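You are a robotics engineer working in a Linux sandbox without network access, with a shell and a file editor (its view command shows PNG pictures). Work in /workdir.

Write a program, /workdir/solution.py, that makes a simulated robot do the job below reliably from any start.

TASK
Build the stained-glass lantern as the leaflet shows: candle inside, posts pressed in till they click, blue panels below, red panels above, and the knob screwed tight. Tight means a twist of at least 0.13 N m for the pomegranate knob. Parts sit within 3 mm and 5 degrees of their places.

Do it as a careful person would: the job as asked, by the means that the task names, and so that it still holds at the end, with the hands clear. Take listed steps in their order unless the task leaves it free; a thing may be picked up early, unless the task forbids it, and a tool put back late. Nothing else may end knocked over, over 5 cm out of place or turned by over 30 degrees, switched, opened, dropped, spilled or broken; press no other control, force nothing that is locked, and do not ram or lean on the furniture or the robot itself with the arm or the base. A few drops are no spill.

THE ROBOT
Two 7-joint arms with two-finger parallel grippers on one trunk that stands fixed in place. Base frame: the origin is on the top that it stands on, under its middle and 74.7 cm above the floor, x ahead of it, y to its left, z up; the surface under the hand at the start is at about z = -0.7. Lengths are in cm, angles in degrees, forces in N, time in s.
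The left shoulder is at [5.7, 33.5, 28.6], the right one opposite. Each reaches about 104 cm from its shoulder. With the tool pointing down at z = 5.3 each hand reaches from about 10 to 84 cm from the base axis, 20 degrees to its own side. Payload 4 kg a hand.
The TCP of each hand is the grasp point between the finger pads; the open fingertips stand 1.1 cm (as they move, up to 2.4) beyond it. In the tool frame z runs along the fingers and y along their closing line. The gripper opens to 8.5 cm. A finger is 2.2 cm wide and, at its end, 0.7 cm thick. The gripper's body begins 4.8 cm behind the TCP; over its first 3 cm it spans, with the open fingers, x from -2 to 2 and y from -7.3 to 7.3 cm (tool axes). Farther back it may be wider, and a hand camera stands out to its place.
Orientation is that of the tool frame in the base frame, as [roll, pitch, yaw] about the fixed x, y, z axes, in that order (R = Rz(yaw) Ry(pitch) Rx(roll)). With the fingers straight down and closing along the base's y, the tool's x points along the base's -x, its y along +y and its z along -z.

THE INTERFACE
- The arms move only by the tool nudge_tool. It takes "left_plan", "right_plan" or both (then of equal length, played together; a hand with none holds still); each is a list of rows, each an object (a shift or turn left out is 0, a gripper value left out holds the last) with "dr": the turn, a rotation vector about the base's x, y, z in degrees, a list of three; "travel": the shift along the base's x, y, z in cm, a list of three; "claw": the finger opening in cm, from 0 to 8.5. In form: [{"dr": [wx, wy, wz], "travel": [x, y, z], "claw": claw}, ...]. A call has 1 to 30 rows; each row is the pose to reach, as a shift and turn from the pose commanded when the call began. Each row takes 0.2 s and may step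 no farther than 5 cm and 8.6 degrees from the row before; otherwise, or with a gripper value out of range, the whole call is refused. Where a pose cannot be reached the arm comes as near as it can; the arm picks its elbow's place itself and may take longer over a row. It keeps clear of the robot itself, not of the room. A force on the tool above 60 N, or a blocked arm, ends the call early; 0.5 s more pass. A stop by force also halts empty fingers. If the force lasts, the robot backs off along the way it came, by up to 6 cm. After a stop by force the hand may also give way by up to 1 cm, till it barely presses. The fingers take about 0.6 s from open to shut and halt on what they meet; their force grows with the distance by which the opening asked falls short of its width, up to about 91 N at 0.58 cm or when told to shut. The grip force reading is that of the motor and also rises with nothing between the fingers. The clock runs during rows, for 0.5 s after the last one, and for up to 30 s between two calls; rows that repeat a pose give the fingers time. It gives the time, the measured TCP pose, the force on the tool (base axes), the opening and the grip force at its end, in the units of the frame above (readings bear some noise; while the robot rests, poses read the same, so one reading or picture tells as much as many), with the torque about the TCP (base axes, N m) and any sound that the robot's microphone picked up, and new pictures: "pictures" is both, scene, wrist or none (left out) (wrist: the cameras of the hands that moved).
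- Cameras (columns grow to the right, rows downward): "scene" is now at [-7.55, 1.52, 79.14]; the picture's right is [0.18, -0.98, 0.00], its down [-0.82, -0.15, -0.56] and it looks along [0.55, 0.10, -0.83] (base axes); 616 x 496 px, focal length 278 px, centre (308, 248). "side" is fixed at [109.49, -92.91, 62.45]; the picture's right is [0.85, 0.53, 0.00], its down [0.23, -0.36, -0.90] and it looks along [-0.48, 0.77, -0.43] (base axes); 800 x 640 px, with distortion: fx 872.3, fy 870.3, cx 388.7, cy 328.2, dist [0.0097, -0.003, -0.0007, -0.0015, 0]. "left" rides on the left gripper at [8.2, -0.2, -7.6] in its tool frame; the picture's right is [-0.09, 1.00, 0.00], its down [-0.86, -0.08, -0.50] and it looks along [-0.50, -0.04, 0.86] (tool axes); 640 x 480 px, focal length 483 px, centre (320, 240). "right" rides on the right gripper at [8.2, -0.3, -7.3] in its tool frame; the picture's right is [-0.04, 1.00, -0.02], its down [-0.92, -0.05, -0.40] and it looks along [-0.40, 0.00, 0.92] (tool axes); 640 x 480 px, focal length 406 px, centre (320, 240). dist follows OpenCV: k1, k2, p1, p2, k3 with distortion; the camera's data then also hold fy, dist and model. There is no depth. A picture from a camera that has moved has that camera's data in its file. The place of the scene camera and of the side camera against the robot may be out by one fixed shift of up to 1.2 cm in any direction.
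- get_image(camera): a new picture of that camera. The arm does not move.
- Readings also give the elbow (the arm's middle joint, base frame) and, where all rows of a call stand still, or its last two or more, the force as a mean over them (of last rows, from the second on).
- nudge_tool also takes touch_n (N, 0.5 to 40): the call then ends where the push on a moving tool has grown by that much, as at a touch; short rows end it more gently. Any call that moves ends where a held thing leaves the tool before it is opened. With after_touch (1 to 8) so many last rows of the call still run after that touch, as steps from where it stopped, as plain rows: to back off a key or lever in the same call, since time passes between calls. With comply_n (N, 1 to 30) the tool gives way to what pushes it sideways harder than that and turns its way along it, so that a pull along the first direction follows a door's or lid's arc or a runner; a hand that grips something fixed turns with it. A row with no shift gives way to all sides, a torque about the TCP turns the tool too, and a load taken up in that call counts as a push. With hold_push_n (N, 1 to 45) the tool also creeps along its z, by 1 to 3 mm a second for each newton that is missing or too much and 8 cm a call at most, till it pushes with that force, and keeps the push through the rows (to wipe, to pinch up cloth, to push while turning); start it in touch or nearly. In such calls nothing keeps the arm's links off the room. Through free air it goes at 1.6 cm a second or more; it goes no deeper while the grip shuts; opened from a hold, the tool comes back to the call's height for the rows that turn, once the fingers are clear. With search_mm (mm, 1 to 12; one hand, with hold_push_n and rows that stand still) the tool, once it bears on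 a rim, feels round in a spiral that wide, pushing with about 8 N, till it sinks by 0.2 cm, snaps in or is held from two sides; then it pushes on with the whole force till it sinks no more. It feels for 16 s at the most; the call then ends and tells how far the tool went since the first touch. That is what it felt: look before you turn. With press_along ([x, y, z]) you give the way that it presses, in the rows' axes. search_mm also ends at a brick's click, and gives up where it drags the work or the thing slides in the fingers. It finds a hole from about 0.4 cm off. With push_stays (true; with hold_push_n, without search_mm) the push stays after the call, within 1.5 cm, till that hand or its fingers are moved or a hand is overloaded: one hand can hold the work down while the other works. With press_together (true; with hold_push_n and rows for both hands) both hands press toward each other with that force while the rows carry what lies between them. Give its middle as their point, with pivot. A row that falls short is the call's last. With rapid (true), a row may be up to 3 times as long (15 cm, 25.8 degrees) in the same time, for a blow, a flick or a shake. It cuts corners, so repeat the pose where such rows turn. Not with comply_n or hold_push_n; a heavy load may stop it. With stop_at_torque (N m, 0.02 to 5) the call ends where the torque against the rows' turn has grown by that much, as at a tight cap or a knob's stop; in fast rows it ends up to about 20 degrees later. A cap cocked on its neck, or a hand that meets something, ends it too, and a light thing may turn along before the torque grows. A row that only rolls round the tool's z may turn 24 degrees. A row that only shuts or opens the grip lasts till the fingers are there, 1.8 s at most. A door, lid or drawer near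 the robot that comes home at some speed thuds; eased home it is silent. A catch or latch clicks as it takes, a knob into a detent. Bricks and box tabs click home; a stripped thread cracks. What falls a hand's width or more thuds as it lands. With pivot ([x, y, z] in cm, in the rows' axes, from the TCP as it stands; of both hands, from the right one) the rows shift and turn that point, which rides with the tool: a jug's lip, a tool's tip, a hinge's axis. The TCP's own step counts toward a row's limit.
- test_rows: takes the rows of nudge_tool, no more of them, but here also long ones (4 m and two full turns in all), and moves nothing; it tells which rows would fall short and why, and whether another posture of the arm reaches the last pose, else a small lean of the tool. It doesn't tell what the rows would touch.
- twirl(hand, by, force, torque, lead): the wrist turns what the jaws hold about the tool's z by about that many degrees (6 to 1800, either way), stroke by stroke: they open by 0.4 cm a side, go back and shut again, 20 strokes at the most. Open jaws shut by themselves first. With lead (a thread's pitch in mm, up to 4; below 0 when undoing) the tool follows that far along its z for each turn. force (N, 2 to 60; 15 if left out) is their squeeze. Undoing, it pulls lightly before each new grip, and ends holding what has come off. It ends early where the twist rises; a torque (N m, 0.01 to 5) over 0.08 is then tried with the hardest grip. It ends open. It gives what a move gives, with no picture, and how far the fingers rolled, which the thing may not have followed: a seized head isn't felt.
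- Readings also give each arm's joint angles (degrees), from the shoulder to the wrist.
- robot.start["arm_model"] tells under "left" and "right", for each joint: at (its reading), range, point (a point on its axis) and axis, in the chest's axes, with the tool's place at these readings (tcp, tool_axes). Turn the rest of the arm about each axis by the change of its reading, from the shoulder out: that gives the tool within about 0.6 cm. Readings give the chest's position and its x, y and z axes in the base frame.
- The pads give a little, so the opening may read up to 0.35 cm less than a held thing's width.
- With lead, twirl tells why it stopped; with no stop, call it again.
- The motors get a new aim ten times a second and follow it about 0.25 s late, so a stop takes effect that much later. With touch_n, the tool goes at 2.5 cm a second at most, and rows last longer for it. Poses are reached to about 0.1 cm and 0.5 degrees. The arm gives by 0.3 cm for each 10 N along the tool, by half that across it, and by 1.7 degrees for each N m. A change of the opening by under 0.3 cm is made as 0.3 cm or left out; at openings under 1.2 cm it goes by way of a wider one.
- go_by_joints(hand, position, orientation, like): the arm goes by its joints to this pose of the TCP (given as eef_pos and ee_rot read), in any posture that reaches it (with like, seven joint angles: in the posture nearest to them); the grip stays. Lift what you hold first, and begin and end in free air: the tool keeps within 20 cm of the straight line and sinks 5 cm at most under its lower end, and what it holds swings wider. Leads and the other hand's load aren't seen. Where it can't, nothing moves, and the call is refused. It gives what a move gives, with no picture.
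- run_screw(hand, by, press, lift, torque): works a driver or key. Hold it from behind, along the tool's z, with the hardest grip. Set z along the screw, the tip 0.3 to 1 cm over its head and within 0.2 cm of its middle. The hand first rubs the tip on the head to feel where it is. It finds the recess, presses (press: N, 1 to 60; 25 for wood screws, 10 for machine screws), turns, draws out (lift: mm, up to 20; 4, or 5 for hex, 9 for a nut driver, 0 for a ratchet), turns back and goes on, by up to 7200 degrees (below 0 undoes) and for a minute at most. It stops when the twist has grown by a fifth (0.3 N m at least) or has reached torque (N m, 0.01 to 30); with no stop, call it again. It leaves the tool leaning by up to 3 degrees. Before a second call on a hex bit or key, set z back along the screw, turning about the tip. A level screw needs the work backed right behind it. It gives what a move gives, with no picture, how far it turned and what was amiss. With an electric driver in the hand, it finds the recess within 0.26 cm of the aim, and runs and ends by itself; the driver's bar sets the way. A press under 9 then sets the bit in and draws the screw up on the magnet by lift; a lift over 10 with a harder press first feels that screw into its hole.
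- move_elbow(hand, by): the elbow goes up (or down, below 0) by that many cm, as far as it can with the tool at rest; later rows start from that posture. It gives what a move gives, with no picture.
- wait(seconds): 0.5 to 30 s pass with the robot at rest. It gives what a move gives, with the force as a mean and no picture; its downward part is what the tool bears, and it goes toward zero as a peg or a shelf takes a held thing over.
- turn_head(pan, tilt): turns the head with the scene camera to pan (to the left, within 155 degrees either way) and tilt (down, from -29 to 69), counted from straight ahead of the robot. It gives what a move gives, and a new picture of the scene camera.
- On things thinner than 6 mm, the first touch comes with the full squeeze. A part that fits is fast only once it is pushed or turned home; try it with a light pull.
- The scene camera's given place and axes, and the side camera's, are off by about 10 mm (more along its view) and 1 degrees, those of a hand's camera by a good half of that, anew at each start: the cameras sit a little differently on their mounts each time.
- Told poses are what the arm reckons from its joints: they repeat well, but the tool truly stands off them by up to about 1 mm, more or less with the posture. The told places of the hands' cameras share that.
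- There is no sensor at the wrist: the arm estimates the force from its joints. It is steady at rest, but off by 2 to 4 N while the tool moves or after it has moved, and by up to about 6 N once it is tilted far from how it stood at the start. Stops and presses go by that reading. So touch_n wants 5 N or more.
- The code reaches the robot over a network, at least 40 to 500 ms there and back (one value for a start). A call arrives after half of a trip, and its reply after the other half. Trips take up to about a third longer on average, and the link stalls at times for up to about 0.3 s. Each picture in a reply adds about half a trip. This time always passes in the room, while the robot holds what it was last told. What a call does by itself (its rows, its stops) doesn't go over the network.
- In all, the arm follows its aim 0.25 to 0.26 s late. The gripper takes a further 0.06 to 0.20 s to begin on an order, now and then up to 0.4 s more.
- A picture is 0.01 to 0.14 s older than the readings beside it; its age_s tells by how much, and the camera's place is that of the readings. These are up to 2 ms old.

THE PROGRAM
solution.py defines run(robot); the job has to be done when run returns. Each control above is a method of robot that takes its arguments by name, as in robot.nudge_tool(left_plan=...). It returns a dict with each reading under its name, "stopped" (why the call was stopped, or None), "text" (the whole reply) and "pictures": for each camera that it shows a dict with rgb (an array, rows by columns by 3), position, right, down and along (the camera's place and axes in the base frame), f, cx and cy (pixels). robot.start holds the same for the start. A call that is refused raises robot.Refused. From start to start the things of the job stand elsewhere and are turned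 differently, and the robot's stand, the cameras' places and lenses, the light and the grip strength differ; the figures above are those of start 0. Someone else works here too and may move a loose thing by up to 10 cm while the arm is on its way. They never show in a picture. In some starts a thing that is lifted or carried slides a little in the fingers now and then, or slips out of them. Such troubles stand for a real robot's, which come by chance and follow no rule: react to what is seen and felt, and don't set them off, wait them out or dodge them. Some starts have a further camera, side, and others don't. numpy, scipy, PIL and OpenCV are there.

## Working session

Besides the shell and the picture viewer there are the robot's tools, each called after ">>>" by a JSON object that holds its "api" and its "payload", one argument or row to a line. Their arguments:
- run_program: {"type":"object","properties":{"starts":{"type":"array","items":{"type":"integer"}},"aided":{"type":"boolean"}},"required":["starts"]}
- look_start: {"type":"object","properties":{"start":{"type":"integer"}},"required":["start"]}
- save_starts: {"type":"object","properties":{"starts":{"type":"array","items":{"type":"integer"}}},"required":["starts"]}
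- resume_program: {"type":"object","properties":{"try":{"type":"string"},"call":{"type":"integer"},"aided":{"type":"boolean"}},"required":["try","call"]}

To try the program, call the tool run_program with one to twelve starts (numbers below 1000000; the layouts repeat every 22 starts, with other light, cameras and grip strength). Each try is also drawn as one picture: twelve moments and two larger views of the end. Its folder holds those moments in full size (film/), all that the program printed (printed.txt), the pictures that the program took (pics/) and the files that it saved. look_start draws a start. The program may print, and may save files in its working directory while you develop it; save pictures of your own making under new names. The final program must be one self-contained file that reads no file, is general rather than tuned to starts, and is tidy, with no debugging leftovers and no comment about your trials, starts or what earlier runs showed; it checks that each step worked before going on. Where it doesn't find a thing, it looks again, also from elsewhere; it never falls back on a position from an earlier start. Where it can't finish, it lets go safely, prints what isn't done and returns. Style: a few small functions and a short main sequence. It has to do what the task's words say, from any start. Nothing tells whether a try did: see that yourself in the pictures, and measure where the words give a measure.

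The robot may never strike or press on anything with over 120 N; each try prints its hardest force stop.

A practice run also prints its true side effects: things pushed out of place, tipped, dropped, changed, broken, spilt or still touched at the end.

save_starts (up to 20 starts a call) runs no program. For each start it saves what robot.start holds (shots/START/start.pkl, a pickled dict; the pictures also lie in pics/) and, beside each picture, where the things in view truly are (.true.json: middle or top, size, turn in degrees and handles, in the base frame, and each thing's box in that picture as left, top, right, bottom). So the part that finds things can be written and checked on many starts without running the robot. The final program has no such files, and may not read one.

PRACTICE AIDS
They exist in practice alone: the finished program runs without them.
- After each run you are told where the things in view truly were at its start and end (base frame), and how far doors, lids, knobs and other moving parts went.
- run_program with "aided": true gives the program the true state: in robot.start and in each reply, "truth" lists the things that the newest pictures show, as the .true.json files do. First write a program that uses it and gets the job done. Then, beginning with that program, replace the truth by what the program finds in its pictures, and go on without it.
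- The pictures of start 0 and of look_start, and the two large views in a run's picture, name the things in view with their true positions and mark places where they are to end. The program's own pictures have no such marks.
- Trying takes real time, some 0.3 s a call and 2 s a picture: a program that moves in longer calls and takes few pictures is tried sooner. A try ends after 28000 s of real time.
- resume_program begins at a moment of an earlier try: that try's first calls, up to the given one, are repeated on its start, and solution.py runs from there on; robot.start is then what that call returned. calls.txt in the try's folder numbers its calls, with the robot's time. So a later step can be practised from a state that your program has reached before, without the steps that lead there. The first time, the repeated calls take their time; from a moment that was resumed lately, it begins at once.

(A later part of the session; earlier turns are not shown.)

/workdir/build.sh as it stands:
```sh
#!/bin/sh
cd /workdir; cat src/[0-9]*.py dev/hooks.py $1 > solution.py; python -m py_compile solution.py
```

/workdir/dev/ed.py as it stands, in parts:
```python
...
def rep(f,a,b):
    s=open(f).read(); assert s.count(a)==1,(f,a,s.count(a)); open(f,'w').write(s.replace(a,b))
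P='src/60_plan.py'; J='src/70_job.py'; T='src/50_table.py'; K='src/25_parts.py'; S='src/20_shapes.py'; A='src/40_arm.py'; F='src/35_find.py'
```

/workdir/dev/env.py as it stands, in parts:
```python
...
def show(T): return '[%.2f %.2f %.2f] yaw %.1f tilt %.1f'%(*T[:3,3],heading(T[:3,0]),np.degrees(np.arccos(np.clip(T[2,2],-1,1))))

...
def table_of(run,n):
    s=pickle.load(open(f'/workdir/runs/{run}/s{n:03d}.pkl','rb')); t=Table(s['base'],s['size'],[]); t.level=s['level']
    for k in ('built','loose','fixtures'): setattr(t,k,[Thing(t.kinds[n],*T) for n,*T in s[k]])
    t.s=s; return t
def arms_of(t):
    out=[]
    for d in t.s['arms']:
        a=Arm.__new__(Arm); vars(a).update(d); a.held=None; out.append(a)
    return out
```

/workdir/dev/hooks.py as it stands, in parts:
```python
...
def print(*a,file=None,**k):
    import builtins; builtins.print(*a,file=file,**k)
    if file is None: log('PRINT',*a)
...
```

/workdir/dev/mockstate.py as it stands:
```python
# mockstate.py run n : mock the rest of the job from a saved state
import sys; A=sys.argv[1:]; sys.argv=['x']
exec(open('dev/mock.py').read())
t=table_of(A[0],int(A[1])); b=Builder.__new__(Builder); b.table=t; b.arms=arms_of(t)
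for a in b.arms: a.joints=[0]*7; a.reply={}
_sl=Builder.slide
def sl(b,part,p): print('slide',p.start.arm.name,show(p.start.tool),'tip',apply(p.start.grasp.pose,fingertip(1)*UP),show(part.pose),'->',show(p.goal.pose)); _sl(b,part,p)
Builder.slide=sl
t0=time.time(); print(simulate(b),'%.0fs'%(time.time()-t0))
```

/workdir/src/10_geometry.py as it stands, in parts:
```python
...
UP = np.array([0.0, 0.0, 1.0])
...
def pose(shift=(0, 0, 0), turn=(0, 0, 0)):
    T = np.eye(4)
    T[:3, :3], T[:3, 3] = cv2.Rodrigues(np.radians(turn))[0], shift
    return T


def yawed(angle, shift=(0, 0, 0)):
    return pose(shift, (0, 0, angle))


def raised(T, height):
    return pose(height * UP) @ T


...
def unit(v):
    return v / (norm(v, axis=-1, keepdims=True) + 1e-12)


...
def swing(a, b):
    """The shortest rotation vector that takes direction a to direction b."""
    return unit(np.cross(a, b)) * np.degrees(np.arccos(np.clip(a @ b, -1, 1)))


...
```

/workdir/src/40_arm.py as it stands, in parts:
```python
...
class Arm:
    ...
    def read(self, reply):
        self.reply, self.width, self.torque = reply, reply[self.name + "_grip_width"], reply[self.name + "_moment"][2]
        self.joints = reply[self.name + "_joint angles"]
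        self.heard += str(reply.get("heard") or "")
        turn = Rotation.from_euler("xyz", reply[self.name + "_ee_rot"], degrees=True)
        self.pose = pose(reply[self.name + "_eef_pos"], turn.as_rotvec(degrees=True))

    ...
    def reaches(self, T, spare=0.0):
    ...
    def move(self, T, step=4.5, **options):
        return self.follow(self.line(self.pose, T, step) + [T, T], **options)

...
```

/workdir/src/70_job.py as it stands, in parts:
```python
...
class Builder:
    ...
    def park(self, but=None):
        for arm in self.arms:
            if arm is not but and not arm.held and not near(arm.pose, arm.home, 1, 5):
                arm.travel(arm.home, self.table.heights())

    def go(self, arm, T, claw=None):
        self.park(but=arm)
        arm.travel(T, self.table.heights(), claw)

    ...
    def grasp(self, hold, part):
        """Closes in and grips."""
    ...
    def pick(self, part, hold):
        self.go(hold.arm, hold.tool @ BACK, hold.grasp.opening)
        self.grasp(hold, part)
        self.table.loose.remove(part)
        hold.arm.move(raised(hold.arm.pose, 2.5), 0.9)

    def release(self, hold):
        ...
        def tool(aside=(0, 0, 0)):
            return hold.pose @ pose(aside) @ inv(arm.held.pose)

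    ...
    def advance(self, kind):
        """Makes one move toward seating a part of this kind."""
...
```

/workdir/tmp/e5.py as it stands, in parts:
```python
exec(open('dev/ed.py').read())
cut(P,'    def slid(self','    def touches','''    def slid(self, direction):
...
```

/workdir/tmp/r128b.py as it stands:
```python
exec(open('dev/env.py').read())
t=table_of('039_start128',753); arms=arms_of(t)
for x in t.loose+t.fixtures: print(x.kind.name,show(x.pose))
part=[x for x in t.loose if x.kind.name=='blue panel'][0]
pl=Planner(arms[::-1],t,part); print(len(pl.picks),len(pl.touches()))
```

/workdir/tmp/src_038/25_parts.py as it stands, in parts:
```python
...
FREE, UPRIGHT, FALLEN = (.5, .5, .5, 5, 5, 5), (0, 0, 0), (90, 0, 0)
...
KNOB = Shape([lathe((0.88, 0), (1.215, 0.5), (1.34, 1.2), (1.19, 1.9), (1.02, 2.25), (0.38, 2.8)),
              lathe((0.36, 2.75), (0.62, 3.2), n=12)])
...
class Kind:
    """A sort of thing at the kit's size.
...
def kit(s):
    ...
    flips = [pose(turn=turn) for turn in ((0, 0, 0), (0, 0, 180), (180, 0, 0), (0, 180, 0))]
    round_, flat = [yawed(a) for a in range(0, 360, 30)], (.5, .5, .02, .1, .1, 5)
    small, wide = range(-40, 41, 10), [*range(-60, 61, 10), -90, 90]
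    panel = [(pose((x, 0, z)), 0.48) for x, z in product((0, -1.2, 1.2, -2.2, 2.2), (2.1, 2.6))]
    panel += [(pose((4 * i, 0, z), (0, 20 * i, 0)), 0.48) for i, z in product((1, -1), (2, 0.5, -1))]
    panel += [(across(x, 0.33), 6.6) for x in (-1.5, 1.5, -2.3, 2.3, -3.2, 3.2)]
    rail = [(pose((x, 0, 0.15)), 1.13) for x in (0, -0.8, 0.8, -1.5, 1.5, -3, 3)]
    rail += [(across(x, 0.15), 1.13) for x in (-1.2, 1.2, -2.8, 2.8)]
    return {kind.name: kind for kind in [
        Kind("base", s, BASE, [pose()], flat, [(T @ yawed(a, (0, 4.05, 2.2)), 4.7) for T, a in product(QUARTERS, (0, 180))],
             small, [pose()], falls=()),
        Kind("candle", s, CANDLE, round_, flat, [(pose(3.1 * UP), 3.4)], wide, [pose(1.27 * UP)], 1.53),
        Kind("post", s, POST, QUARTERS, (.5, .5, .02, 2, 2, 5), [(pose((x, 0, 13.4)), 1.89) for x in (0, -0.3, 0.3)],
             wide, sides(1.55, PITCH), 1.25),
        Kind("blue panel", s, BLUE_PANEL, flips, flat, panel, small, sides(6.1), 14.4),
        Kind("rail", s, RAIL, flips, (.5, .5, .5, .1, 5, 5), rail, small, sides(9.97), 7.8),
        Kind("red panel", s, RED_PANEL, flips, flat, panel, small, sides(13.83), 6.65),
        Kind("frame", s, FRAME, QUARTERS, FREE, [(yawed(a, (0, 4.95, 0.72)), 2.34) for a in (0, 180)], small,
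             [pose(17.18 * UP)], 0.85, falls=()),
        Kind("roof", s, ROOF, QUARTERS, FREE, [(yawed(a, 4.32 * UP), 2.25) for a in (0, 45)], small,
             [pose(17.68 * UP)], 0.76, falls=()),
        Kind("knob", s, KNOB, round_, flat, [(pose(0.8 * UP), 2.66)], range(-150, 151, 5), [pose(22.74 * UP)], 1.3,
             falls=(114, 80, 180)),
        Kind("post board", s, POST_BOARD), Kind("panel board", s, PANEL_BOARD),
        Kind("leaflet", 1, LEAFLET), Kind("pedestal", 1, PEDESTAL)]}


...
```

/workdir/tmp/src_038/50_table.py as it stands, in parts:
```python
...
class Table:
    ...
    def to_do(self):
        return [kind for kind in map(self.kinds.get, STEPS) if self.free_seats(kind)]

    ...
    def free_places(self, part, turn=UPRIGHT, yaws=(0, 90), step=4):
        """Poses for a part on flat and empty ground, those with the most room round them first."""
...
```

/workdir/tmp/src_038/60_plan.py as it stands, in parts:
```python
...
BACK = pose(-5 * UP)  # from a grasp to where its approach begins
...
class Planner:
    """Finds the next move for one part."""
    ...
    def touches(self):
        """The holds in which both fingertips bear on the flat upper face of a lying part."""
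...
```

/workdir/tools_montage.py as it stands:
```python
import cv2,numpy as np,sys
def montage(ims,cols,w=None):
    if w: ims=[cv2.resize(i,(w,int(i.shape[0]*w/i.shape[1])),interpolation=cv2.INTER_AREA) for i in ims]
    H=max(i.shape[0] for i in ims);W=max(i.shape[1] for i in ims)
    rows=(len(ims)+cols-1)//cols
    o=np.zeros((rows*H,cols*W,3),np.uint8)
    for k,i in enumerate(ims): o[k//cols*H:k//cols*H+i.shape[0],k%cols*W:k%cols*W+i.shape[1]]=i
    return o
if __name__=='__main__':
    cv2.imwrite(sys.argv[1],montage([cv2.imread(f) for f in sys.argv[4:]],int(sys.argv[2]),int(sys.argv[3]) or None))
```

```bash
cd /workdir; grep -E "plan .*knob|TROUBLE in adv|review" runs/039_start140/log.txt | sed -E 's/review \[[0-9, ]+\]/review/' | cut -c1-260 | head -40; ls runs/039_start140/film; ls runs/039_start140 | grep -E "^s[0-9]" | tail -9
```

```text
 99  505   TROUBLE in advance the hand missed the candle
141  603   review missing {} base [42.10 7.96 -0.74] y84.7 t0.0 [('candle', '[27.60 34.02 -0.74] y119.5 t0.0')]
541 1636   TROUBLE in advance a part slipped from the right hand
584 1780   review missing {} base [42.05 7.93 -0.74] y84.7 t0.0 [('red panel', '[38.10 -5.55 0.13] y71.3 t87.0')]
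751 2213   plan left knob RELAY grasp [-0.62 0.00 2.72] y180.0 t20.0 open 4.7 from [26.69 42.00 -0.74] y-177.0 t0.0 to [50.00 40.00 -0.00] y180.0 t0.0
764 2243   plan left knob SEAT grasp [0.00 0.00 2.64] y180.0 t0.0 open 4.7 from [50.04 40.01 -0.00] y171.3 t0.0 to [42.01 7.94 22.58] y144.9 t0.0
772 2260   TROUBLE in advance a part slipped from the left hand
819 2446   review missing {} base [42.01 7.90 -0.74] y85.0 t0.0 
819 2446   TROUBLE in advance no knob is found where a hand can take it
863 2604   review missing {} base [42.00 7.92 -0.74] y84.8 t0.0 
863 2605   TROUBLE in advance no knob is found where a hand can take it
907 2798   review missing {} base [42.02 7.90 -0.74] y85.0 t0.0 
907 2798   TROUBLE in advance no knob is found where a hand can take it
951 2973   review missing {} base [42.02 7.90 -0.74] y85.0 t0.0 
951 2973   TROUBLE in advance no knob is found where a hand can take it
995 3122   review missing {} base [42.01 7.92 -0.74] y84.9 t0.0 
995 3122   TROUBLE in advance no knob is found where a hand can take it
1039 3316   review missing {} base [42.02 7.91 -0.74] y85.0 t0.0 
1039 3316   TROUBLE in advance no knob is found where a hand can take it
00_0s.png
01_59s.png
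02_100s.png
03_207s.png
04_350s.png
05_550s.png
06_757s.png
07_1040s.png
08_1305s.png
09_1608s.png
10_1878s.png
11_2244s.png
s698.pkl
s725.pkl
s747.pkl
s760.pkl
s819.pkl
s863.pkl
s907.pkl
s951.pkl
s995.pkl
```

```bash
cd /workdir; export OMP_NUM_THREADS=1 OPENBLAS_NUM_THREADS=1; cat > tmp/r140.py <<'EOF'
exec(open('dev/env.py').read())
for n in (819,863,907,951,995):
    t=table_of('039_start140',n); arms=arms_of(t)
    for x in t.loose: print(n,x.kind.name,show(x.pose),x.pose[:3,2])
for x in t.fixtures: print(x.kind.name,show(x.pose))
print(show(t.base))
part=t.loose[0]
pl=Planner(arms,t,part); print(len(pl.picks),len(pl.touches()))
EOF
python tmp/r140.py; awk '$1>=760 && $1<=775' runs/039_start140/log.txt | cut -c1-220;  grep -E "review" runs/039_start140/log.txt | cut -c1-160 | tail -6; ls runs/039_start140/*.png
```

```text
819 knob [51.92 12.71 0.38] yaw -75.8 tilt 78.8 [-0.241  0.951  0.194]
863 knob [51.90 12.74 0.38] yaw -76.0 tilt 78.9 [-0.238  0.952  0.193]
907 knob [51.92 12.72 0.38] yaw -76.0 tilt 79.1 [-0.238  0.953  0.19 ]
951 knob [51.94 12.70 0.45] yaw -75.8 tilt 82.3 [-0.244  0.961  0.134]
995 knob [51.91 12.75 0.37] yaw -75.7 tilt 78.2 [-0.242  0.948  0.204]
pedestal [6.36 33.41 -0.74] yaw 0.0 tilt 0.0
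pedestal [6.30 -33.41 -0.74] yaw 0.0 tilt 0.0
leaflet [17.49 7.02 -0.94] yaw 5.2 tilt 0.0
post board [46.82 35.01 -0.74] yaw 8.2 tilt 0.0
panel board [50.68 -20.22 -0.74] yaw 4.0 tilt 0.0
[42.01 7.92 -0.74] yaw 84.9 tilt 0.0
0 0
760 2236 ADVANCE knob [-6 50  2 77  1 73  7] [-6 20 25 66 -8 96 39]
764 2242   fit inspect 0.60 d[-0.04 -0.01  0.02] r[ 0.  -0.  -1.6] [0.6  0.6  0.59]
764 2243   plan left knob SEAT grasp [0.00 0.00 2.64] y180.0 t0.0 open 4.7 from [50.04 40.01 -0.00] y171.3 t0.0 to [42.01 7.94 22.58] y144.9 t0.0
766 2247     l  {'touch_n': 7} [50.04, 40.01, 2.67] F [1.4, 0.5, 1.2] M 0.11 w 4.8 0.1 
767 2249     l  {} [50.05, 40.0, 2.69] F [1.2, 0.5, 1.2] M 0.11 w 2.75 46.8 
768 2250     l  {} [50.05, 40.0, 2.7] F [1.3, 0.4, 1.5] M 0.11 w 2.75 59.1 
770 2254     l  {} [46.13, 24.74, 9.46] F [0.1, 1.4, -1.3] M 0.16 w 0.99 2.3 stopped in row 8: the held thing left the tool; the commanded pose is now the measured one
771 2256     l  {} [46.13, 24.76, 9.46] F [0.0, 1.4, -1.5] M 0.17 w 4.73 0.0 
772 2260   TROUBLE in carry_out a part slipped from the left hand
772 2260   TROUBLE in advance a part slipped from the left hand
772 2260 PRINT Looking again: a part slipped from the left hand
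819 2446   review [778, 780, 782, 784, 786, 788, 790, 792, 794, 796, 798, 800, 805, 807, 809, 811, 817, 819] missing {} base [42.01 7.90 -0.74] y85.0 t0.0 
863 2604   review [826, 828, 830, 832, 834, 836, 838, 840, 842, 844, 846, 848, 853, 855, 857, 859, 861, 863] missing {} base [42.00 7.92 -0.74] y84.8 t0.0 
907 2798   review [870, 872, 874, 876, 878, 880, 882, 884, 886, 888, 890, 892, 897, 899, 901, 903, 905, 907] missing {} base [42.02 7.90 -0.74] y85.0 t0.0 
951 2973   review [914, 916, 918, 920, 922, 924, 926, 928, 930, 932, 934, 936, 941, 943, 945, 947, 949, 951] missing {} base [42.02 7.90 -0.74] y85.0 t0.0 
995 3122   review [957, 959, 961, 963, 965, 967, 969, 971, 973, 975, 977, 979, 985, 987, 989, 991, 993, 995] missing {} base [42.01 7.92 -0.74] y84.9 t0.0 
1039 3316   review [1002, 1004, 1006, 1008, 1010, 1012, 1014, 1016, 1018, 1020, 1022, 1024, 1029, 1031, 1033, 1035, 1037, 1039] missing {} base [42.02 7.91 -0.7
runs/039_start140/film.png
```

```bash
cd /workdir; export OMP_NUM_THREADS=1 OPENBLAS_NUM_THREADS=1; cat >> tmp/r128b.py <<'EOF'
for p in pl.picks[:40]: print(p.arm.name,show(p.tool),p.tool[:3,2],'%.1f'%p.cost,p.grasp.width,[p.arm.reaches(raised(p.tool,h),-.3) for h in (0,3,6,9,15)])
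for m in (Planner.to_seat, Planner.to_seat_by_other_hand, Planner.to_better_place, Planner.free,Planner.lay_down,Planner.slide):
    t0=time.time(); p=m(pl); print(m.__name__,p and (show(p.start.tool),show(p.goal.pose)),time.time()-t0)
print(len(t.free_places(part,FALLEN,(-120,-90,-60))))
EOF
python tmp/r128b.py | tail -46; awk '$1>=753 && $1<=760' runs/039_start128/log.txt | cut -c1-200
```

```text
post board [51.65 30.58 -0.54] yaw -0.7 tilt 0.0
panel board [57.07 -24.48 -0.54] yaw -2.8 tilt 0.0
36 131
right [71.32 -16.41 1.93] yaw 90.8 tilt 180.0 [-0.  0. -1.] 5.1 6.703445996949307 [np.True_, np.True_, np.True_, np.True_, np.True_]
right [71.36 -19.46 1.93] yaw 90.8 tilt 180.0 [-0.  0. -1.] 5.1 6.703445996949307 [np.True_, np.True_, np.True_, np.True_, np.True_]
right [71.30 -14.68 1.93] yaw 90.8 tilt 180.0 [-0.  0. -1.] 5.5 6.703445996949307 [np.True_, np.True_, np.True_, np.True_, np.True_]
right [71.31 -15.60 1.93] yaw 90.8 tilt 180.0 [-0.  0. -1.] 5.5 6.703445996949307 [np.True_, np.True_, np.True_, np.True_, np.True_]
right [71.38 -20.27 1.93] yaw 90.8 tilt 180.0 [-0.  0. -1.] 5.6 6.703445996949307 [np.True_, np.True_, np.True_, np.True_, np.True_]
right [71.39 -21.18 1.93] yaw 90.8 tilt 180.0 [-0.  0. -1.] 5.6 6.703445996949307 [np.True_, np.True_, np.True_, np.True_, np.True_]
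right [71.33 -16.61 2.01] yaw 90.8 tilt 170.0 [-0.002  0.174 -0.985] 6.0 6.703445996949307 [np.True_, np.True_, np.True_, np.True_, np.True_]
right [71.37 -19.66 2.01] yaw 90.8 tilt 170.0 [-0.002  0.174 -0.985] 6.1 6.703445996949307 [np.True_, np.True_, np.True_, np.True_, np.True_]
right [71.37 -20.06 2.01] yaw 90.8 tilt 170.0 [ 0.002 -0.174 -0.985] 6.3 6.703445996949307 [np.True_, np.True_, np.True_, np.True_, np.True_]
right [71.39 -20.98 2.01] yaw 90.8 tilt 170.0 [ 0.002 -0.174 -0.985] 6.3 6.703445996949307 [np.True_, np.True_, np.True_, np.True_, np.True_]
right [71.30 -14.89 2.01] yaw 90.8 tilt 170.0 [-0.002  0.174 -0.985] 6.4 6.703445996949307 [np.True_, np.True_, np.True_, np.True_, np.True_]
right [71.31 -15.80 2.01] yaw 90.8 tilt 170.0 [-0.002  0.174 -0.985] 6.4 6.703445996949307 [np.True_, np.True_, np.True_, np.True_, np.True_]
right [71.38 -20.47 2.01] yaw 90.8 tilt 170.0 [-0.002  0.174 -0.985] 6.5 6.703445996949307 [np.True_, np.True_, np.True_, np.True_, np.True_]
right [71.37 -19.66 2.01] yaw -89.2 tilt 170.0 [-0.002  0.174 -0.985] 6.5 6.703445996949307 [np.True_, np.True_, np.True_, np.True_, np.True_]
right [71.39 -21.38 2.01] yaw 90.8 tilt 170.0 [-0.002  0.174 -0.985] 6.5 6.703445996949307 [np.True_, np.True_, np.True_, np.True_, np.True_]
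right [71.33 -16.61 2.01] yaw -89.2 tilt 170.0 [-0.002  0.174 -0.985] 6.5 6.703445996949307 [np.True_, np.True_, np.True_, np.True_, np.True_]
right [71.39 -21.38 2.01] yaw -89.2 tilt 170.0 [-0.002  0.174 -0.985] 6.8 6.703445996949307 [np.True_, np.True_, np.True_, np.True_, np.True_]
right [71.38 -20.47 2.01] yaw -89.2 tilt 170.0 [-0.002  0.174 -0.985] 6.8 6.703445996949307 [np.True_, np.True_, np.True_, np.True_, np.True_]
right [71.32 -16.41 1.93] yaw 90.8 tilt 180.0 [-0.  0. -1.] 9.1 6.703445996949307 [np.True_, np.True_, np.True_, np.True_, np.True_]
right [71.36 -19.46 1.93] yaw 90.8 tilt 180.0 [-0.  0. -1.] 9.1 6.703445996949307 [np.True_, np.True_, np.True_, np.True_, np.True_]
right [71.30 -14.68 1.93] yaw 90.8 tilt 180.0 [-0.  0. -1.] 9.5 6.703445996949307 [np.True_, np.True_, np.True_, np.True_, np.True_]
right [71.31 -15.60 1.93] yaw 90.8 tilt 180.0 [-0.  0. -1.] 9.5 6.703445996949307 [np.True_, np.True_, np.True_, np.True_, np.True_]
right [71.38 -20.27 1.93] yaw 90.8 tilt 180.0 [-0.  0. -1.] 9.6 6.703445996949307 [np.True_, np.True_, np.True_, np.True_, np.True_]
right [71.39 -21.18 1.93] yaw 90.8 tilt 180.0 [-0.  0. -1.] 9.6 6.703445996949307 [np.True_, np.True_, np.True_, np.True_, np.True_]
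right [71.33 -16.61 2.01] yaw 90.8 tilt 170.0 [-0.002  0.174 -0.985] 10.0 6.703445996949307 [np.True_, np.True_, np.True_, np.True_, np.True_]
right [71.37 -19.66 2.01] yaw 90.8 tilt 170.0 [-0.002  0.174 -0.985] 10.1 6.703445996949307 [np.True_, np.True_, np.True_, np.True_, np.True_]
right [71.37 -20.06 2.01] yaw 90.8 tilt 170.0 [ 0.002 -0.174 -0.985] 10.3 6.703445996949307 [np.True_, np.True_, np.True_, np.True_, np.True_]
right [71.39 -20.98 2.01] yaw 90.8 tilt 170.0 [ 0.002 -0.174 -0.985] 10.3 6.703445996949307 [np.True_, np.True_, np.True_, np.True_, np.True_]
right [71.30 -14.89 2.01] yaw 90.8 tilt 170.0 [-0.002  0.174 -0.985] 10.4 6.703445996949307 [np.True_, np.True_, np.True_, np.True_, np.True_]
right [71.31 -15.80 2.01] yaw 90.8 tilt 170.0 [-0.002  0.174 -0.985] 10.4 6.703445996949307 [np.True_, np.True_, np.True_, np.True_, np.True_]
right [71.38 -20.47 2.01] yaw 90.8 tilt 170.0 [-0.002  0.174 -0.985] 10.5 6.703445996949307 [np.True_, np.True_, np.True_, np.True_, np.True_]
right [71.37 -19.66 2.01] yaw -89.2 tilt 170.0 [-0.002  0.174 -0.985] 10.5 6.703445996949307 [np.True_, np.True_, np.True_, np.True_, np.True_]
right [71.39 -21.38 2.01] yaw 90.8 tilt 170.0 [-0.002  0.174 -0.985] 10.5 6.703445996949307 [np.True_, np.True_, np.True_, np.True_, np.True_]
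right [71.33 -16.61 2.01] yaw -89.2 tilt 170.0 [-0.002  0.174 -0.985] 10.5 6.703445996949307 [np.True_, np.True_, np.True_, np.True_, np.True_]
right [71.39 -21.38 2.01] yaw -89.2 tilt 170.0 [-0.002  0.174 -0.985] 10.8 6.703445996949307 [np.True_, np.True_, np.True_, np.True_, np.True_]
right [71.38 -20.47 2.01] yaw -89.2 tilt 170.0 [-0.002  0.174 -0.985] 10.8 6.703445996949307 [np.True_, np.True_, np.True_, np.True_, np.True_]
to_seat None 0.0010807514190673828
to_seat_by_other_hand ('[71.30 -14.68 1.93] yaw 90.8 tilt 180.0', '[44.43 3.57 5.65] yaw 91.0 tilt 0.0') 0.4309992790222168
to_better_place ('[71.30 -14.68 1.93] yaw 90.8 tilt 180.0', '[46.00 -16.00 3.54] yaw 90.0 tilt 0.0') 4.688271999359131
free ('[71.32 -16.41 1.93] yaw 90.8 tilt 180.0', '[46.00 -16.00 0.43] yaw -90.0 tilt 90.0') 0.12839651107788086
lay_down ('[71.32 -16.41 1.93] yaw 90.8 tilt 180.0', '[46.00 -16.00 0.43] yaw -90.0 tilt 90.0') 0.08221077919006348
slide None 0.3038618564605713
31
753 3125   review [675, 677, 679, 681, 683, 685, 687, 689, 691, 693, 695, 697, 702, 704, 706, 708, 710, 716, 722, 724, 726, 728, 730, 732, 734, 736, 738, 740, 742, 744, 749, 751, 753] missing {} base 
753 3125 ADVANCE blue panel [ 65  64  24  43  22  60 -63] [-22  19   1  66   0  95  32]
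758 3155   fit inspect 0.82 d[-0.06 -0.76 -0.01] r[-0.1  0.2  0.5] [0.82 0.8  0.8 ]
758 3155   TROUBLE in advance no blue panel is found where a hand can take it
758 3155 PRINT Looking again: no blue panel is found where a hand can take it
```

```bash
cd /workdir; export OMP_NUM_THREADS=1 OPENBLAS_NUM_THREADS=1; cp -r src tmp/src_039; cat src/20_shapes.py | sed -n '95,150p'; cat dev/knobplan.py; cat dev/evdrops.py; cat dev/mock.py
```

```text
        return i[~self.hides(self.points[i] + 0.25 * self.sunken[i, None] * self.n1[i], eye)]


def joined(members):
    """One shape made of (shape, pose) pairs."""
    return Shape([apply(T, p) for shape, T in members for p in shape.pieces],
                 [apply(T, p) for shape, T in members for p in shape.outlines], members[0][0].step)


def glazed(panes):
    """A panel with these panes on both faces."""
    return Shape([slat(4.27, 0.235, 3.3)], [apply(pose(turn=(a, 0, 0)), pane) for pane in panes for a in (90, -90)], 0.2, True)


def fingertip(width):
    """How far the fingertips stand beyond the TCP at this opening."""
    return np.sqrt(5.715 ** 2 - (width / 2 - 0.6) ** 2) - 3.29


def tool_at(width, lean):
    """The pose of a leaning tool whose pads have the centres of their round ends at the origin's height."""
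    return pose(0.55 * abs(np.sin(np.radians(lean))) * UP, (0, lean, 0)) @ DOWN @ pose((0.55 - fingertip(width)) * UP)


def pads(width):
    """The two rounded finger pads in the tool frame, with the seams between their rubber and metal."""
    tip, w = fingertip(width), width / 2
    face = [(0.8, tip - 4, 0), (1.1, tip - 3.7, 0), *ring(0.55, 0, 0.55, tip - 0.55, n=16)]
    pad = np.array([(s * x, w + y, z) for (x, z, _), s, y in product(face, (1, -1), (0, 0.65))])
    seam = rect(0.25, 1.6, 1.1, w + 0.4, tip - 2.1)[:, [2, 0, 1]]
    return Shape([pad, pad * [1, -1, 1]], [seam, seam[::-1] * [1, -1, 1]], step=0.15)


def fingers(width):
    """Pads, their backs and the links that carry them, as convex pieces in the tool frame."""
    tip, w = fingertip(width), width / 2
    link = np.r_[rect(1.4, 0.7, tip - 3.6, 0, w + 0.7), rect(1.5, 1.5, tip - 4.3, 0, w + 1.5), box(2, 3.2 + w / 9, -8, -5.8, 0, 3.2 + w / 9)]
    half = [box(1.1, 0.36, tip - 3.7, tip, 0, w + 0.36), box(0.8, 0.68, tip - 3.7, tip - 0.65, 0, w + 0.68), link]
    return half + [piece * [1, -1, 1] for piece in half]


@cache
def hand_points(width):
    """Points on the whole hand in the tool frame; its upper parts are taken a little larger than they are."""
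    hand = Shape(fingers(width) + [
        box(2.2, 4.5, -10, -7), lathe((4.2, -9.7), (5, -17), (5.5, -36), n=12), box(2.3, 2, -13, -8.2, 8.1),
        box(1.5, 2.2, -12, -8.2, -4.4), box(4.4, 5, -17, -13.5, 4.4)], step=0.5)
    return np.r_[hand.points, hand.skin[::25]]


import sys; A=sys.argv[1:]; sys.argv=['x']
exec(open('dev/mock.py').read())
rng=np.random.default_rng(int(A[0]))
for i in range(7):
    t=table_of('035_start124',860); b=Builder.__new__(Builder); b.table=t; b.arms=arms_of(t)
    for a in b.arms: a.joints=[0]*7; a.reply={}
    part=t.loose[0]; tilt=rng.choice([80,111,114,117,119,121,180]); pl=t.free_places(part,(tilt,0,0),[rng.uniform(0,360)]); part.pose=pl[rng.integers(len(pl))]; part.pose=part.pose@yawed(heading(part.pose[2]))
    t0=time.time(); print(tilt,simulate(b),'%.0fs'%(time.time()-t0),flush=True)
# evdrops.py seed [indices] : mock recovery of simulated drops
import sys; A=sys.argv[1:]; sys.argv=['x']
exec(open('dev/mock.py').read()); exec(open('dev/drop.py').read())
_s=Builder.slide
def sl(b,part,*a):
    _s(b,part,*a); part.pose=b.table.settled(part.kind,drop(b.table,part,raised(part.pose,.05),tmax=.6))
Builder.slide=sl
def case(c):
    r,n,i,E,low=c; t=CUR[0]=table_of(r,n); b=Builder.__new__(Builder); b.table=t; b.arms=ARMS[:]=arms_of(t); part=t.loose[i]; k=part.kind
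    for a in b.arms: a.pose=a.home; a.joints=[0]*7; a.reply={}
    part.pose=t.settled(k,E)
    if k.name in('candle','knob'): part.pose=part.pose@yawed(heading(part.pose[2]))
    for p in [p for p in t.loose if p.kind is k and p is not part and k.shape.distance(apply(inv(part.pose),p.points)).min()>.5]:
        t.build_in(p,max(t.free_seats(k),key=lambda T:norm(T[:3,3]-b.nearest_first(p.pose)[0].shoulder)))
    return b,t,part,k
if len(A):
  C=pickle.load(open(f'tmp/drops{A[0]}.pkl','rb'))
  for j in map(int,A[1:] or range(len(C))):
    b,t,part,k=case(C[j]); OUT.clear(); t0=time.time(); s=show(part.pose); res='LOOP'
    if part.pose[0,3]>74 or abs(part.pose[1,3])>65: print(A[0],j,'OFF',k.name,s); continue
    for i in range(8):
        if not t.free_seats(k): res='ok'; break
        try: b.advance(k)
        except Trouble as e: res='FAIL'; OUT.append(str(e)[:30]); break
    print(A[0],j,res,k.name,s,'|',' '.join(o[:28] for o in OUT)[:200],'%.0fs'%(time.time()-t0),flush=True)
exec(open('dev/plan0.py').read().split('def simulate')[0])
OUT=[]; CUR=[None]*3
def follow(a,poses,claw=None,**o):
    for A,B in zip([a.pose]+poses,poses): assert near(A,B,5,8.6),'step'
    if not o and not all(a.reaches(T,-.6) for T in poses): OUT.append('!UNREACH'+show(poses[-1]))
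    key=tuple((id(x),x.pose.tobytes()) for x in CUR[0].loose+CUR[0].built)
    if CUR[1]!=key: CUR[1:]=key,CUR[0].heights()
    H=CUR[2]; w=round(a.width if not claw else claw,1); gaps=[H.gap(H.close,apply(T,hand_points(w))) for T in poses]
    if len(poses)>2 and not o and min(gaps)<min(-.05,gaps[0]-.05): OUT.append('!HIT%.1f'%min(gaps)+show(poses[np.argmin(gaps)])+str([f.name for f in __import__('traceback').extract_stack()][4:])+' %d/%d '%(np.argmin(gaps),len(gaps))+show(a.pose)+show(poses[-1]))
    a.pose=poses[-1]; a.heard='snap'
    a.reply={**a.reply,a.name+'_gripper_force':50}
    if claw is not None: a.width=a.want if claw<a.want else claw
    return True
fit=lambda shape,T,*a:(T,1)
Arm.unwind=lambda a:(OUT.append('U'),setattr(a,'pose',a.home),setattr(a,'joints',[0]*7))
Arm.follow=follow; Arm.look=lambda a:None
def lower(a,T,h): a.pose=T; return 0
Arm.lower=lower
def refit(t,p,views,*a,**k):
    if len(views)<2 and a: OUT.append('!VIEWS%d'%len(views))
    return p,1
Table.refit=refit
GAPS={}; ARMS=[]
def seen_in_hand(h,views):
    v=next(a for a in ARMS if a is not h)
    pts=np.r_[hand_points(round(h.width,1)),h.held.points]
    g=min(cKDTree(apply(h.pose,pts)).query(apply(v.pose@pose((0,y,0)),hand_points(8.5)))[0].min() for y in (0,8))
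    GAPS[h.held.kind.name]=round(float(min(g,GAPS.get(h.held.kind.name,99))),1)
    return h.pose@h.held.pose,1
def sight(b,arm,T):
    if os.environ.get('SHOW'): b.show(arm); b.go(arm,raised(T,HOVER))
    for aside in ((0.7, 0.8, 1.5), (0, 0, 0)): arm.move(pose(aside) @ T)
    return True
Builder.sight=sight; Builder.screw_knob=lambda *a:None
Builder.check_seat=lambda b,part,hold,short:(len(b.close_views(part,hold))<2 and OUT.append('!CHECK'),b.table.build_in(part,hold.pose))
_g=Builder.grasp
Arm.want=0
def g(b,h,p): h.arm.want=h.grasp.width; _g(b,h,p); h.arm.want=0
Builder.grasp=g
_c=Builder.carry_out
def c(b,part,p):
    lean=np.degrees(np.arccos(-p.start.grasp.pose[2,2]))
    OUT.append(p.start.arm.name[0]+('H%s>%s'%(p.start.grasp.pose[:3,3].round(1),p.goal.grasp.pose[:3,3].round(1)) if p.meeting else '')+('%.0f'%lean if lean>1 else '') if p.seated else '%s(%s %s %s->%s)'%('HAND' if p.meeting else 'SLIDE' if p.sliding else 'relay',p.start.arm.name[0],part.kind.name,part.pose[:2,3].round(),p.goal.pose[:2,3].round())); _c(b,part,p)
Builder.carry_out=c
def simulate(b):
    t=CUR[0]=b.table; OUT.clear(); ARMS[:]=b.arms
    for a in b.arms: a.pose=a.home
    for i in range(30):
        todo=[k for k in map(t.kinds.get,STEPS) if t.free_seats(k)]
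        if not todo: break
        try: b.advance(todo[0])
        except Trouble as e: OUT.append('FAIL %s %s'%(todo[0].name,e)); break
        except RuntimeError: break
    return ' '.join(OUT)
if __name__=='__main__':
    for n in sys.argv[1:]:
        b,t=setup(int(n)); t0=time.time(); print(n,simulate(b),'%.0fs'%(time.time()-t0))
    print(GAPS)
```

```bash
cd /workdir; printf 'def run(robot):\n    print("ready")\n' > solution.py
```

```text
(no output)
```

>>> {"api": "resume_program", "payload": {
  "try": "039_start128",
  "call": 1
}}

```text
start 128: the program ran to its end; ended at 2 s after 0 calls; force stops 0; side effects: none; picture: runs/040_start128/film.png
truly, at the start (base frame, cm): lantern base middle [56.0, -0.1, 0.9], turned -180.0 degrees; lantern candle middle [39.7, 31.1, 2.7], turned 20.0 degrees; blue lattice panel middle [68.5, -18.5, 3.5], turned -89.0 degrees; red lattice panel middle [63.1, -18.6, 3.5], turned -89.0 degrees; cross rail middle [39.0, -21.0, 0.0], turned -101.0 degrees; blue lattice panel middle [68.6, -31.6, 3.5], turned -89.0 degrees; red lattice panel middle [55.5, -19.9, 3.5], turned 95.0 degrees; cross rail middle [39.2, -39.7, 0.0], turned -98.0 degrees; blue lattice panel middle [63.3, -31.6, 3.5], turned 91.0 degrees; red lattice panel middle [50.5, -17.5, 3.5], turned -85.0 degrees; cross rail middle [48.8, -42.5, 0.0], turned 165.0 degrees; blue lattice panel middle [59.9, -30.7, 3.5], turned -93.0 degrees; red lattice panel middle [54.2, -31.3, 3.5], turned -82.0 degrees; cross rail middle [37.1, -32.1, 0.4], turned 178.0 degrees; top frame middle [60.3, 25.8, 0.8], turned -44.0 degrees; lantern roof middle [63.6, 43.8, 3.3], turned 59.0 degrees
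truly, at the end (base frame, cm): lantern base middle [56.0, -0.1, 0.9], turned -180.0 degrees; lantern candle middle [39.7, 31.1, 2.7], turned 20.0 degrees; blue lattice panel middle [68.5, -18.5, 3.5], turned -89.0 degrees; red lattice panel middle [63.1, -18.6, 3.5], turned -89.0 degrees; cross rail middle [39.0, -21.0, 0.0], turned -101.0 degrees; blue lattice panel middle [68.6, -31.6, 3.5], turned -89.0 degrees; red lattice panel middle [55.5, -19.9, 3.5], turned 95.0 degrees; cross rail middle [39.2, -39.7, 0.0], turned -98.0 degrees; blue lattice panel middle [63.3, -31.6, 3.5], turned 91.0 degrees; red lattice panel middle [50.5, -17.5, 3.5], turned -85.0 degrees; cross rail middle [48.8, -42.5, 0.0], turned 165.0 degrees; blue lattice panel middle [59.9, -30.7, 3.5], turned -93.0 degrees; red lattice panel middle [54.2, -31.3, 3.5], turned -82.0 degrees; cross rail middle [37.1, -32.1, 0.4], turned 178.0 degrees; top frame middle [60.3, 25.8, 0.8], turned -44.0 degrees; lantern roof middle [63.6, 43.8, 3.3], turned 59.0 degrees
ready
```

```bash
cd /workdir; export OMP_NUM_THREADS=1 OPENBLAS_NUM_THREADS=1; cat dev/ed.py; cat > tmp/e41.py <<'EOF'
exec(open('dev/ed.py').read())
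rep(J,'''        self.go(hold.arm, hold.tool @ BACK, hold.grasp.opening)
        self.grasp(hold, part)
        self.table.loose.remove(part)
        hold.arm.move(raised(hold.arm.pose, 2.5), 0.9)
''','''        arm, across, foot = hold.arm, hold.tool[:3, 1], pose(min(part.points, key=last))
        self.go(arm, hold.tool @ BACK, hold.grasp.opening)
        self.grasp(hold, part)
        self.table.loose.remove(part)
        if "panel" in part.kind.name and 0.03 < abs(part.pose[2, 1]) < 0.2:  # leaning in its slot, it would jam there
            arm.move(foot @ pose(turn=swing(across, unit(across * [1, 1, 0]))) @ inv(foot) @ arm.pose, 0.3)
        arm.move(raised(arm.pose, 2.5), 0.9)
''')
rep('src/25_parts.py','''    return {kind.name: kind for kind in [
''','''    knob = [(pose(0.8 * UP), 2.66)] + [(pose((0, 0.2, 1.6), (-tilt, 0, 0)) @ yawed(a), 3.2) for tilt, a in product((85, 105), (0, 180))]
    return {kind.name: kind for kind in [
''')
rep('src/25_parts.py','''        Kind("knob", s, KNOB, round_, flat, [(pose(0.8 * UP), 2.66)], range(-150, 151, 5), [pose(22.74 * UP)], 1.3,
             falls=(114, 80, 180)),
''','''        Kind("knob", s, KNOB, round_, flat, knob, range(-150, 151, 5), [pose(22.74 * UP)], 1.3, falls=(114, 80, 180)),
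''')
EOF
python tmp/e41.py; time python dev/mockstate.py 039_start140 819; time python dev/mockstate.py 039_start128 338
```

```text
def sub(f,a,b,n=1):
    s=open(f).read(); assert a in s,(f,a); open(f,'w').write(s.replace(a,b) if n==0 else s.replace(a,b,n))
def between(f,a,b,new):
    s=open(f).read(); i=s.index(a); j=s.index(b,i) if b else len(s); open(f,'w').write(s[:i]+new+s[j:])
def cut(f,a,b,new):
    s=open(f).read(); i=s.index(a); j=s.index(b,i); open(f,'w').write(s[:i]+new+s[j:])
def rep(f,a,b):
    s=open(f).read(); assert s.count(a)==1,(f,a,s.count(a)); open(f,'w').write(s.replace(a,b))
P='src/60_plan.py'; J='src/70_job.py'; T='src/50_table.py'; K='src/25_parts.py'; S='src/20_shapes.py'; A='src/40_arm.py'; F='src/35_find.py'
{}
relay(l knob [52. 13.]->[58. 12.]) relay(l knob [58. 12.]->[58.  4.]) l 76s
{}
r r r10 r10 rH[-3.5  2.1  0. ]>[-0.8  0.   2. ]90 r r r r l l r 26s
real	1m16.524s
user	1m16.288s
sys	0m0.144s

real	0m26.079s
user	0m25.842s
sys	0m0.232s
```

```bash
cd /workdir; export OMP_NUM_THREADS=1 OPENBLAS_NUM_THREADS=1; cat > tmp/e42.py <<'EOF'
exec(open('dev/ed.py').read())
rep(K,'''    knob = [(pose(0.8 * UP), 2.66)] + [(pose((0, 0.2, 1.6), (-tilt, 0, 0)) @ yawed(a), 3.2) for tilt, a in product((85, 105), (0, 180))]
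''','''    knob = [(pose(0.8 * UP), 2.66)]
    knob += [(pose((0, 0.2, 1.6), (-tilt, 0, 0)) @ yawed(a), 3.2) for tilt, a in product((85, 105), (0, 180))]
''')
EOF
python tmp/e42.py; cat > tmp/y.py <<'EOF'
RESUME='/workdir/runs/039_start128/s338.pkl'
def resumed(b):
    _LOUD.append(1)
    b.advance(b.table.to_do()[0]); b.park(); print('to do',[k.name for k in b.table.to_do()])
EOF
./build.sh tmp/y.py
```

```text
(no output)
```

>>> {"api": "resume_program", "payload": {
  "try": "039_start128",
  "call": 338,
  "aided": true
}}

```text
start 128: the program ran to its end; ended at 761 s after 25 calls; force stops 0; side effects: none; picture: runs/041_start128/film.png
truly, at the start (base frame, cm): lantern base middle [56.0, -0.1, 0.9], turned -180.0 degrees; lantern candle middle [39.7, 31.1, 2.7], turned 20.0 degrees; blue lattice panel middle [68.5, -18.5, 3.5], turned -89.0 degrees; red lattice panel middle [63.1, -18.6, 3.5], turned -89.0 degrees; cross rail middle [39.0, -21.0, 0.0], turned -101.0 degrees; blue lattice panel middle [68.6, -31.6, 3.5], turned -89.0 degrees; red lattice panel middle [55.5, -19.9, 3.5], turned 95.0 degrees; cross rail middle [39.2, -39.7, 0.0], turned -98.0 degrees; blue lattice panel middle [63.3, -31.6, 3.5], turned 91.0 degrees; red lattice panel middle [50.5, -17.5, 3.5], turned -85.0 degrees; cross rail middle [48.8, -42.5, 0.0], turned 165.0 degrees; blue lattice panel middle [59.9, -30.7, 3.5], turned -93.0 degrees; red lattice panel middle [54.2, -31.3, 3.5], turned -82.0 degrees; cross rail middle [37.1, -32.1, 0.4], turned 178.0 degrees; top frame middle [60.3, 25.8, 0.8], turned -44.0 degrees; lantern roof middle [63.6, 43.8, 3.3], turned 59.0 degrees
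truly, at the end (base frame, cm): lantern base middle [49.5, 2.3, 0.9], turned 180.0 degrees; lantern candle middle [49.5, 2.3, 3.3], turned -13.0 degrees; blue lattice panel middle [44.5, 2.2, 5.7], turned -90.0 degrees; red lattice panel middle [63.1, -18.6, 3.5], turned -89.0 degrees; cross rail middle [39.0, -21.0, 0.0], turned -101.0 degrees; blue lattice panel middle [54.5, 2.3, 5.7], turned -90.0 degrees; red lattice panel middle [55.5, -19.9, 3.5], turned 95.0 degrees; cross rail middle [39.2, -39.7, 0.0], turned -98.0 degrees; blue lattice panel middle [49.5, 7.2, 5.7], turned 0.0 degrees; red lattice panel middle [50.5, -17.5, 3.5], turned -85.0 degrees; cross rail middle [48.8, -42.5, 0.0], turned 165.0 degrees; blue lattice panel middle [49.5, -2.7, 5.7], turned 180.0 degrees; red lattice panel middle [54.2, -31.3, 3.5], turned -82.0 degrees; cross rail middle [37.1, -32.1, 0.4], turned 178.0 degrees; top frame middle [60.3, 25.8, 0.8], turned -44.0 degrees; lantern roof middle [63.6, 43.8, 3.3], turned 59.0 degrees
to do ['rail', 'red panel', 'frame', 'roof', 'knob']
calls 363 wall 850
```

```bash
cd /workdir; cat > tmp/y.py <<'EOF'
RESUME='/workdir/runs/039_start140/s819.pkl'
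PATIENCE=3
EOF
./build.sh tmp/y.py
```

```text
(no output)
```

>>> {"api": "resume_program", "payload": {
  "try": "039_start140",
  "call": 819,
  "aided": true
}}

```text
start 140: the program ran to its end; ended at 2132 s after 81 calls; force stops 0; side effects: none; picture: runs/042_start140/film.png
truly, at the start (base frame, cm): lantern base middle [53.7, 5.6, 0.7], turned -96.0 degrees; lantern candle middle [30.5, 24.9, 1.8], turned 151.0 degrees; blue lattice panel middle [47.2, -26.9, 3.4], turned 94.0 degrees; red lattice panel middle [57.1, -13.1, 3.4], turned -86.0 degrees; cross rail middle [16.9, -20.8, -0.1], turned 55.0 degrees; blue lattice panel middle [63.4, -25.8, 3.4], turned -86.0 degrees; red lattice panel middle [49.6, -15.0, 3.4], turned -97.0 degrees; cross rail middle [41.5, -32.6, 0.6], turned -174.0 degrees; blue lattice panel middle [52.6, -26.6, 3.4], turned 94.0 degrees; red lattice panel middle [44.2, -13.7, 3.4], turned -74.0 degrees; cross rail middle [16.8, -30.1, -0.1], turned 13.0 degrees; blue lattice panel middle [56.0, -26.0, 3.4], turned 87.0 degrees; red lattice panel middle [60.5, -14.4, 3.4], turned 107.0 degrees; cross rail middle [36.2, -10.0, 0.6], turned 52.0 degrees; top frame middle [57.0, 29.6, 0.7], turned 37.0 degrees; lantern roof middle [51.0, 47.0, 3.2], turned -6.0 degrees
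truly, at the end (base frame, cm): lantern base middle [42.0, 8.0, 0.7], turned -106.0 degrees; lantern candle middle [42.0, 8.0, 3.1], turned 163.0 degrees; blue lattice panel middle [46.9, 6.7, 5.6], turned 74.0 degrees; red lattice panel middle [46.8, 6.7, 13.5], turned -105.0 degrees; cross rail middle [37.1, 9.3, 9.5], turned 75.0 degrees; blue lattice panel middle [43.3, 12.8, 5.6], turned 164.0 degrees; red lattice panel middle [43.3, 12.8, 13.5], turned 164.0 degrees; cross rail middle [43.4, 12.8, 9.5], turned 165.0 degrees; blue lattice panel middle [37.1, 9.3, 5.6], turned 74.0 degrees; red lattice panel middle [40.7, 3.1, 13.5], turned 164.0 degrees; cross rail middle [40.7, 3.1, 9.5], turned -15.0 degrees; blue lattice panel middle [40.6, 3.1, 5.6], turned -15.0 degrees; red lattice panel middle [37.2, 9.3, 13.5], turned 74.0 degrees; cross rail middle [46.9, 6.6, 9.5], turned 74.0 degrees; top frame middle [42.0, 8.0, 17.6], turned -16.0 degrees; lantern roof middle [42.0, 8.0, 20.6], turned -107.0 degrees
to do []
calls 900 wall 3094
```

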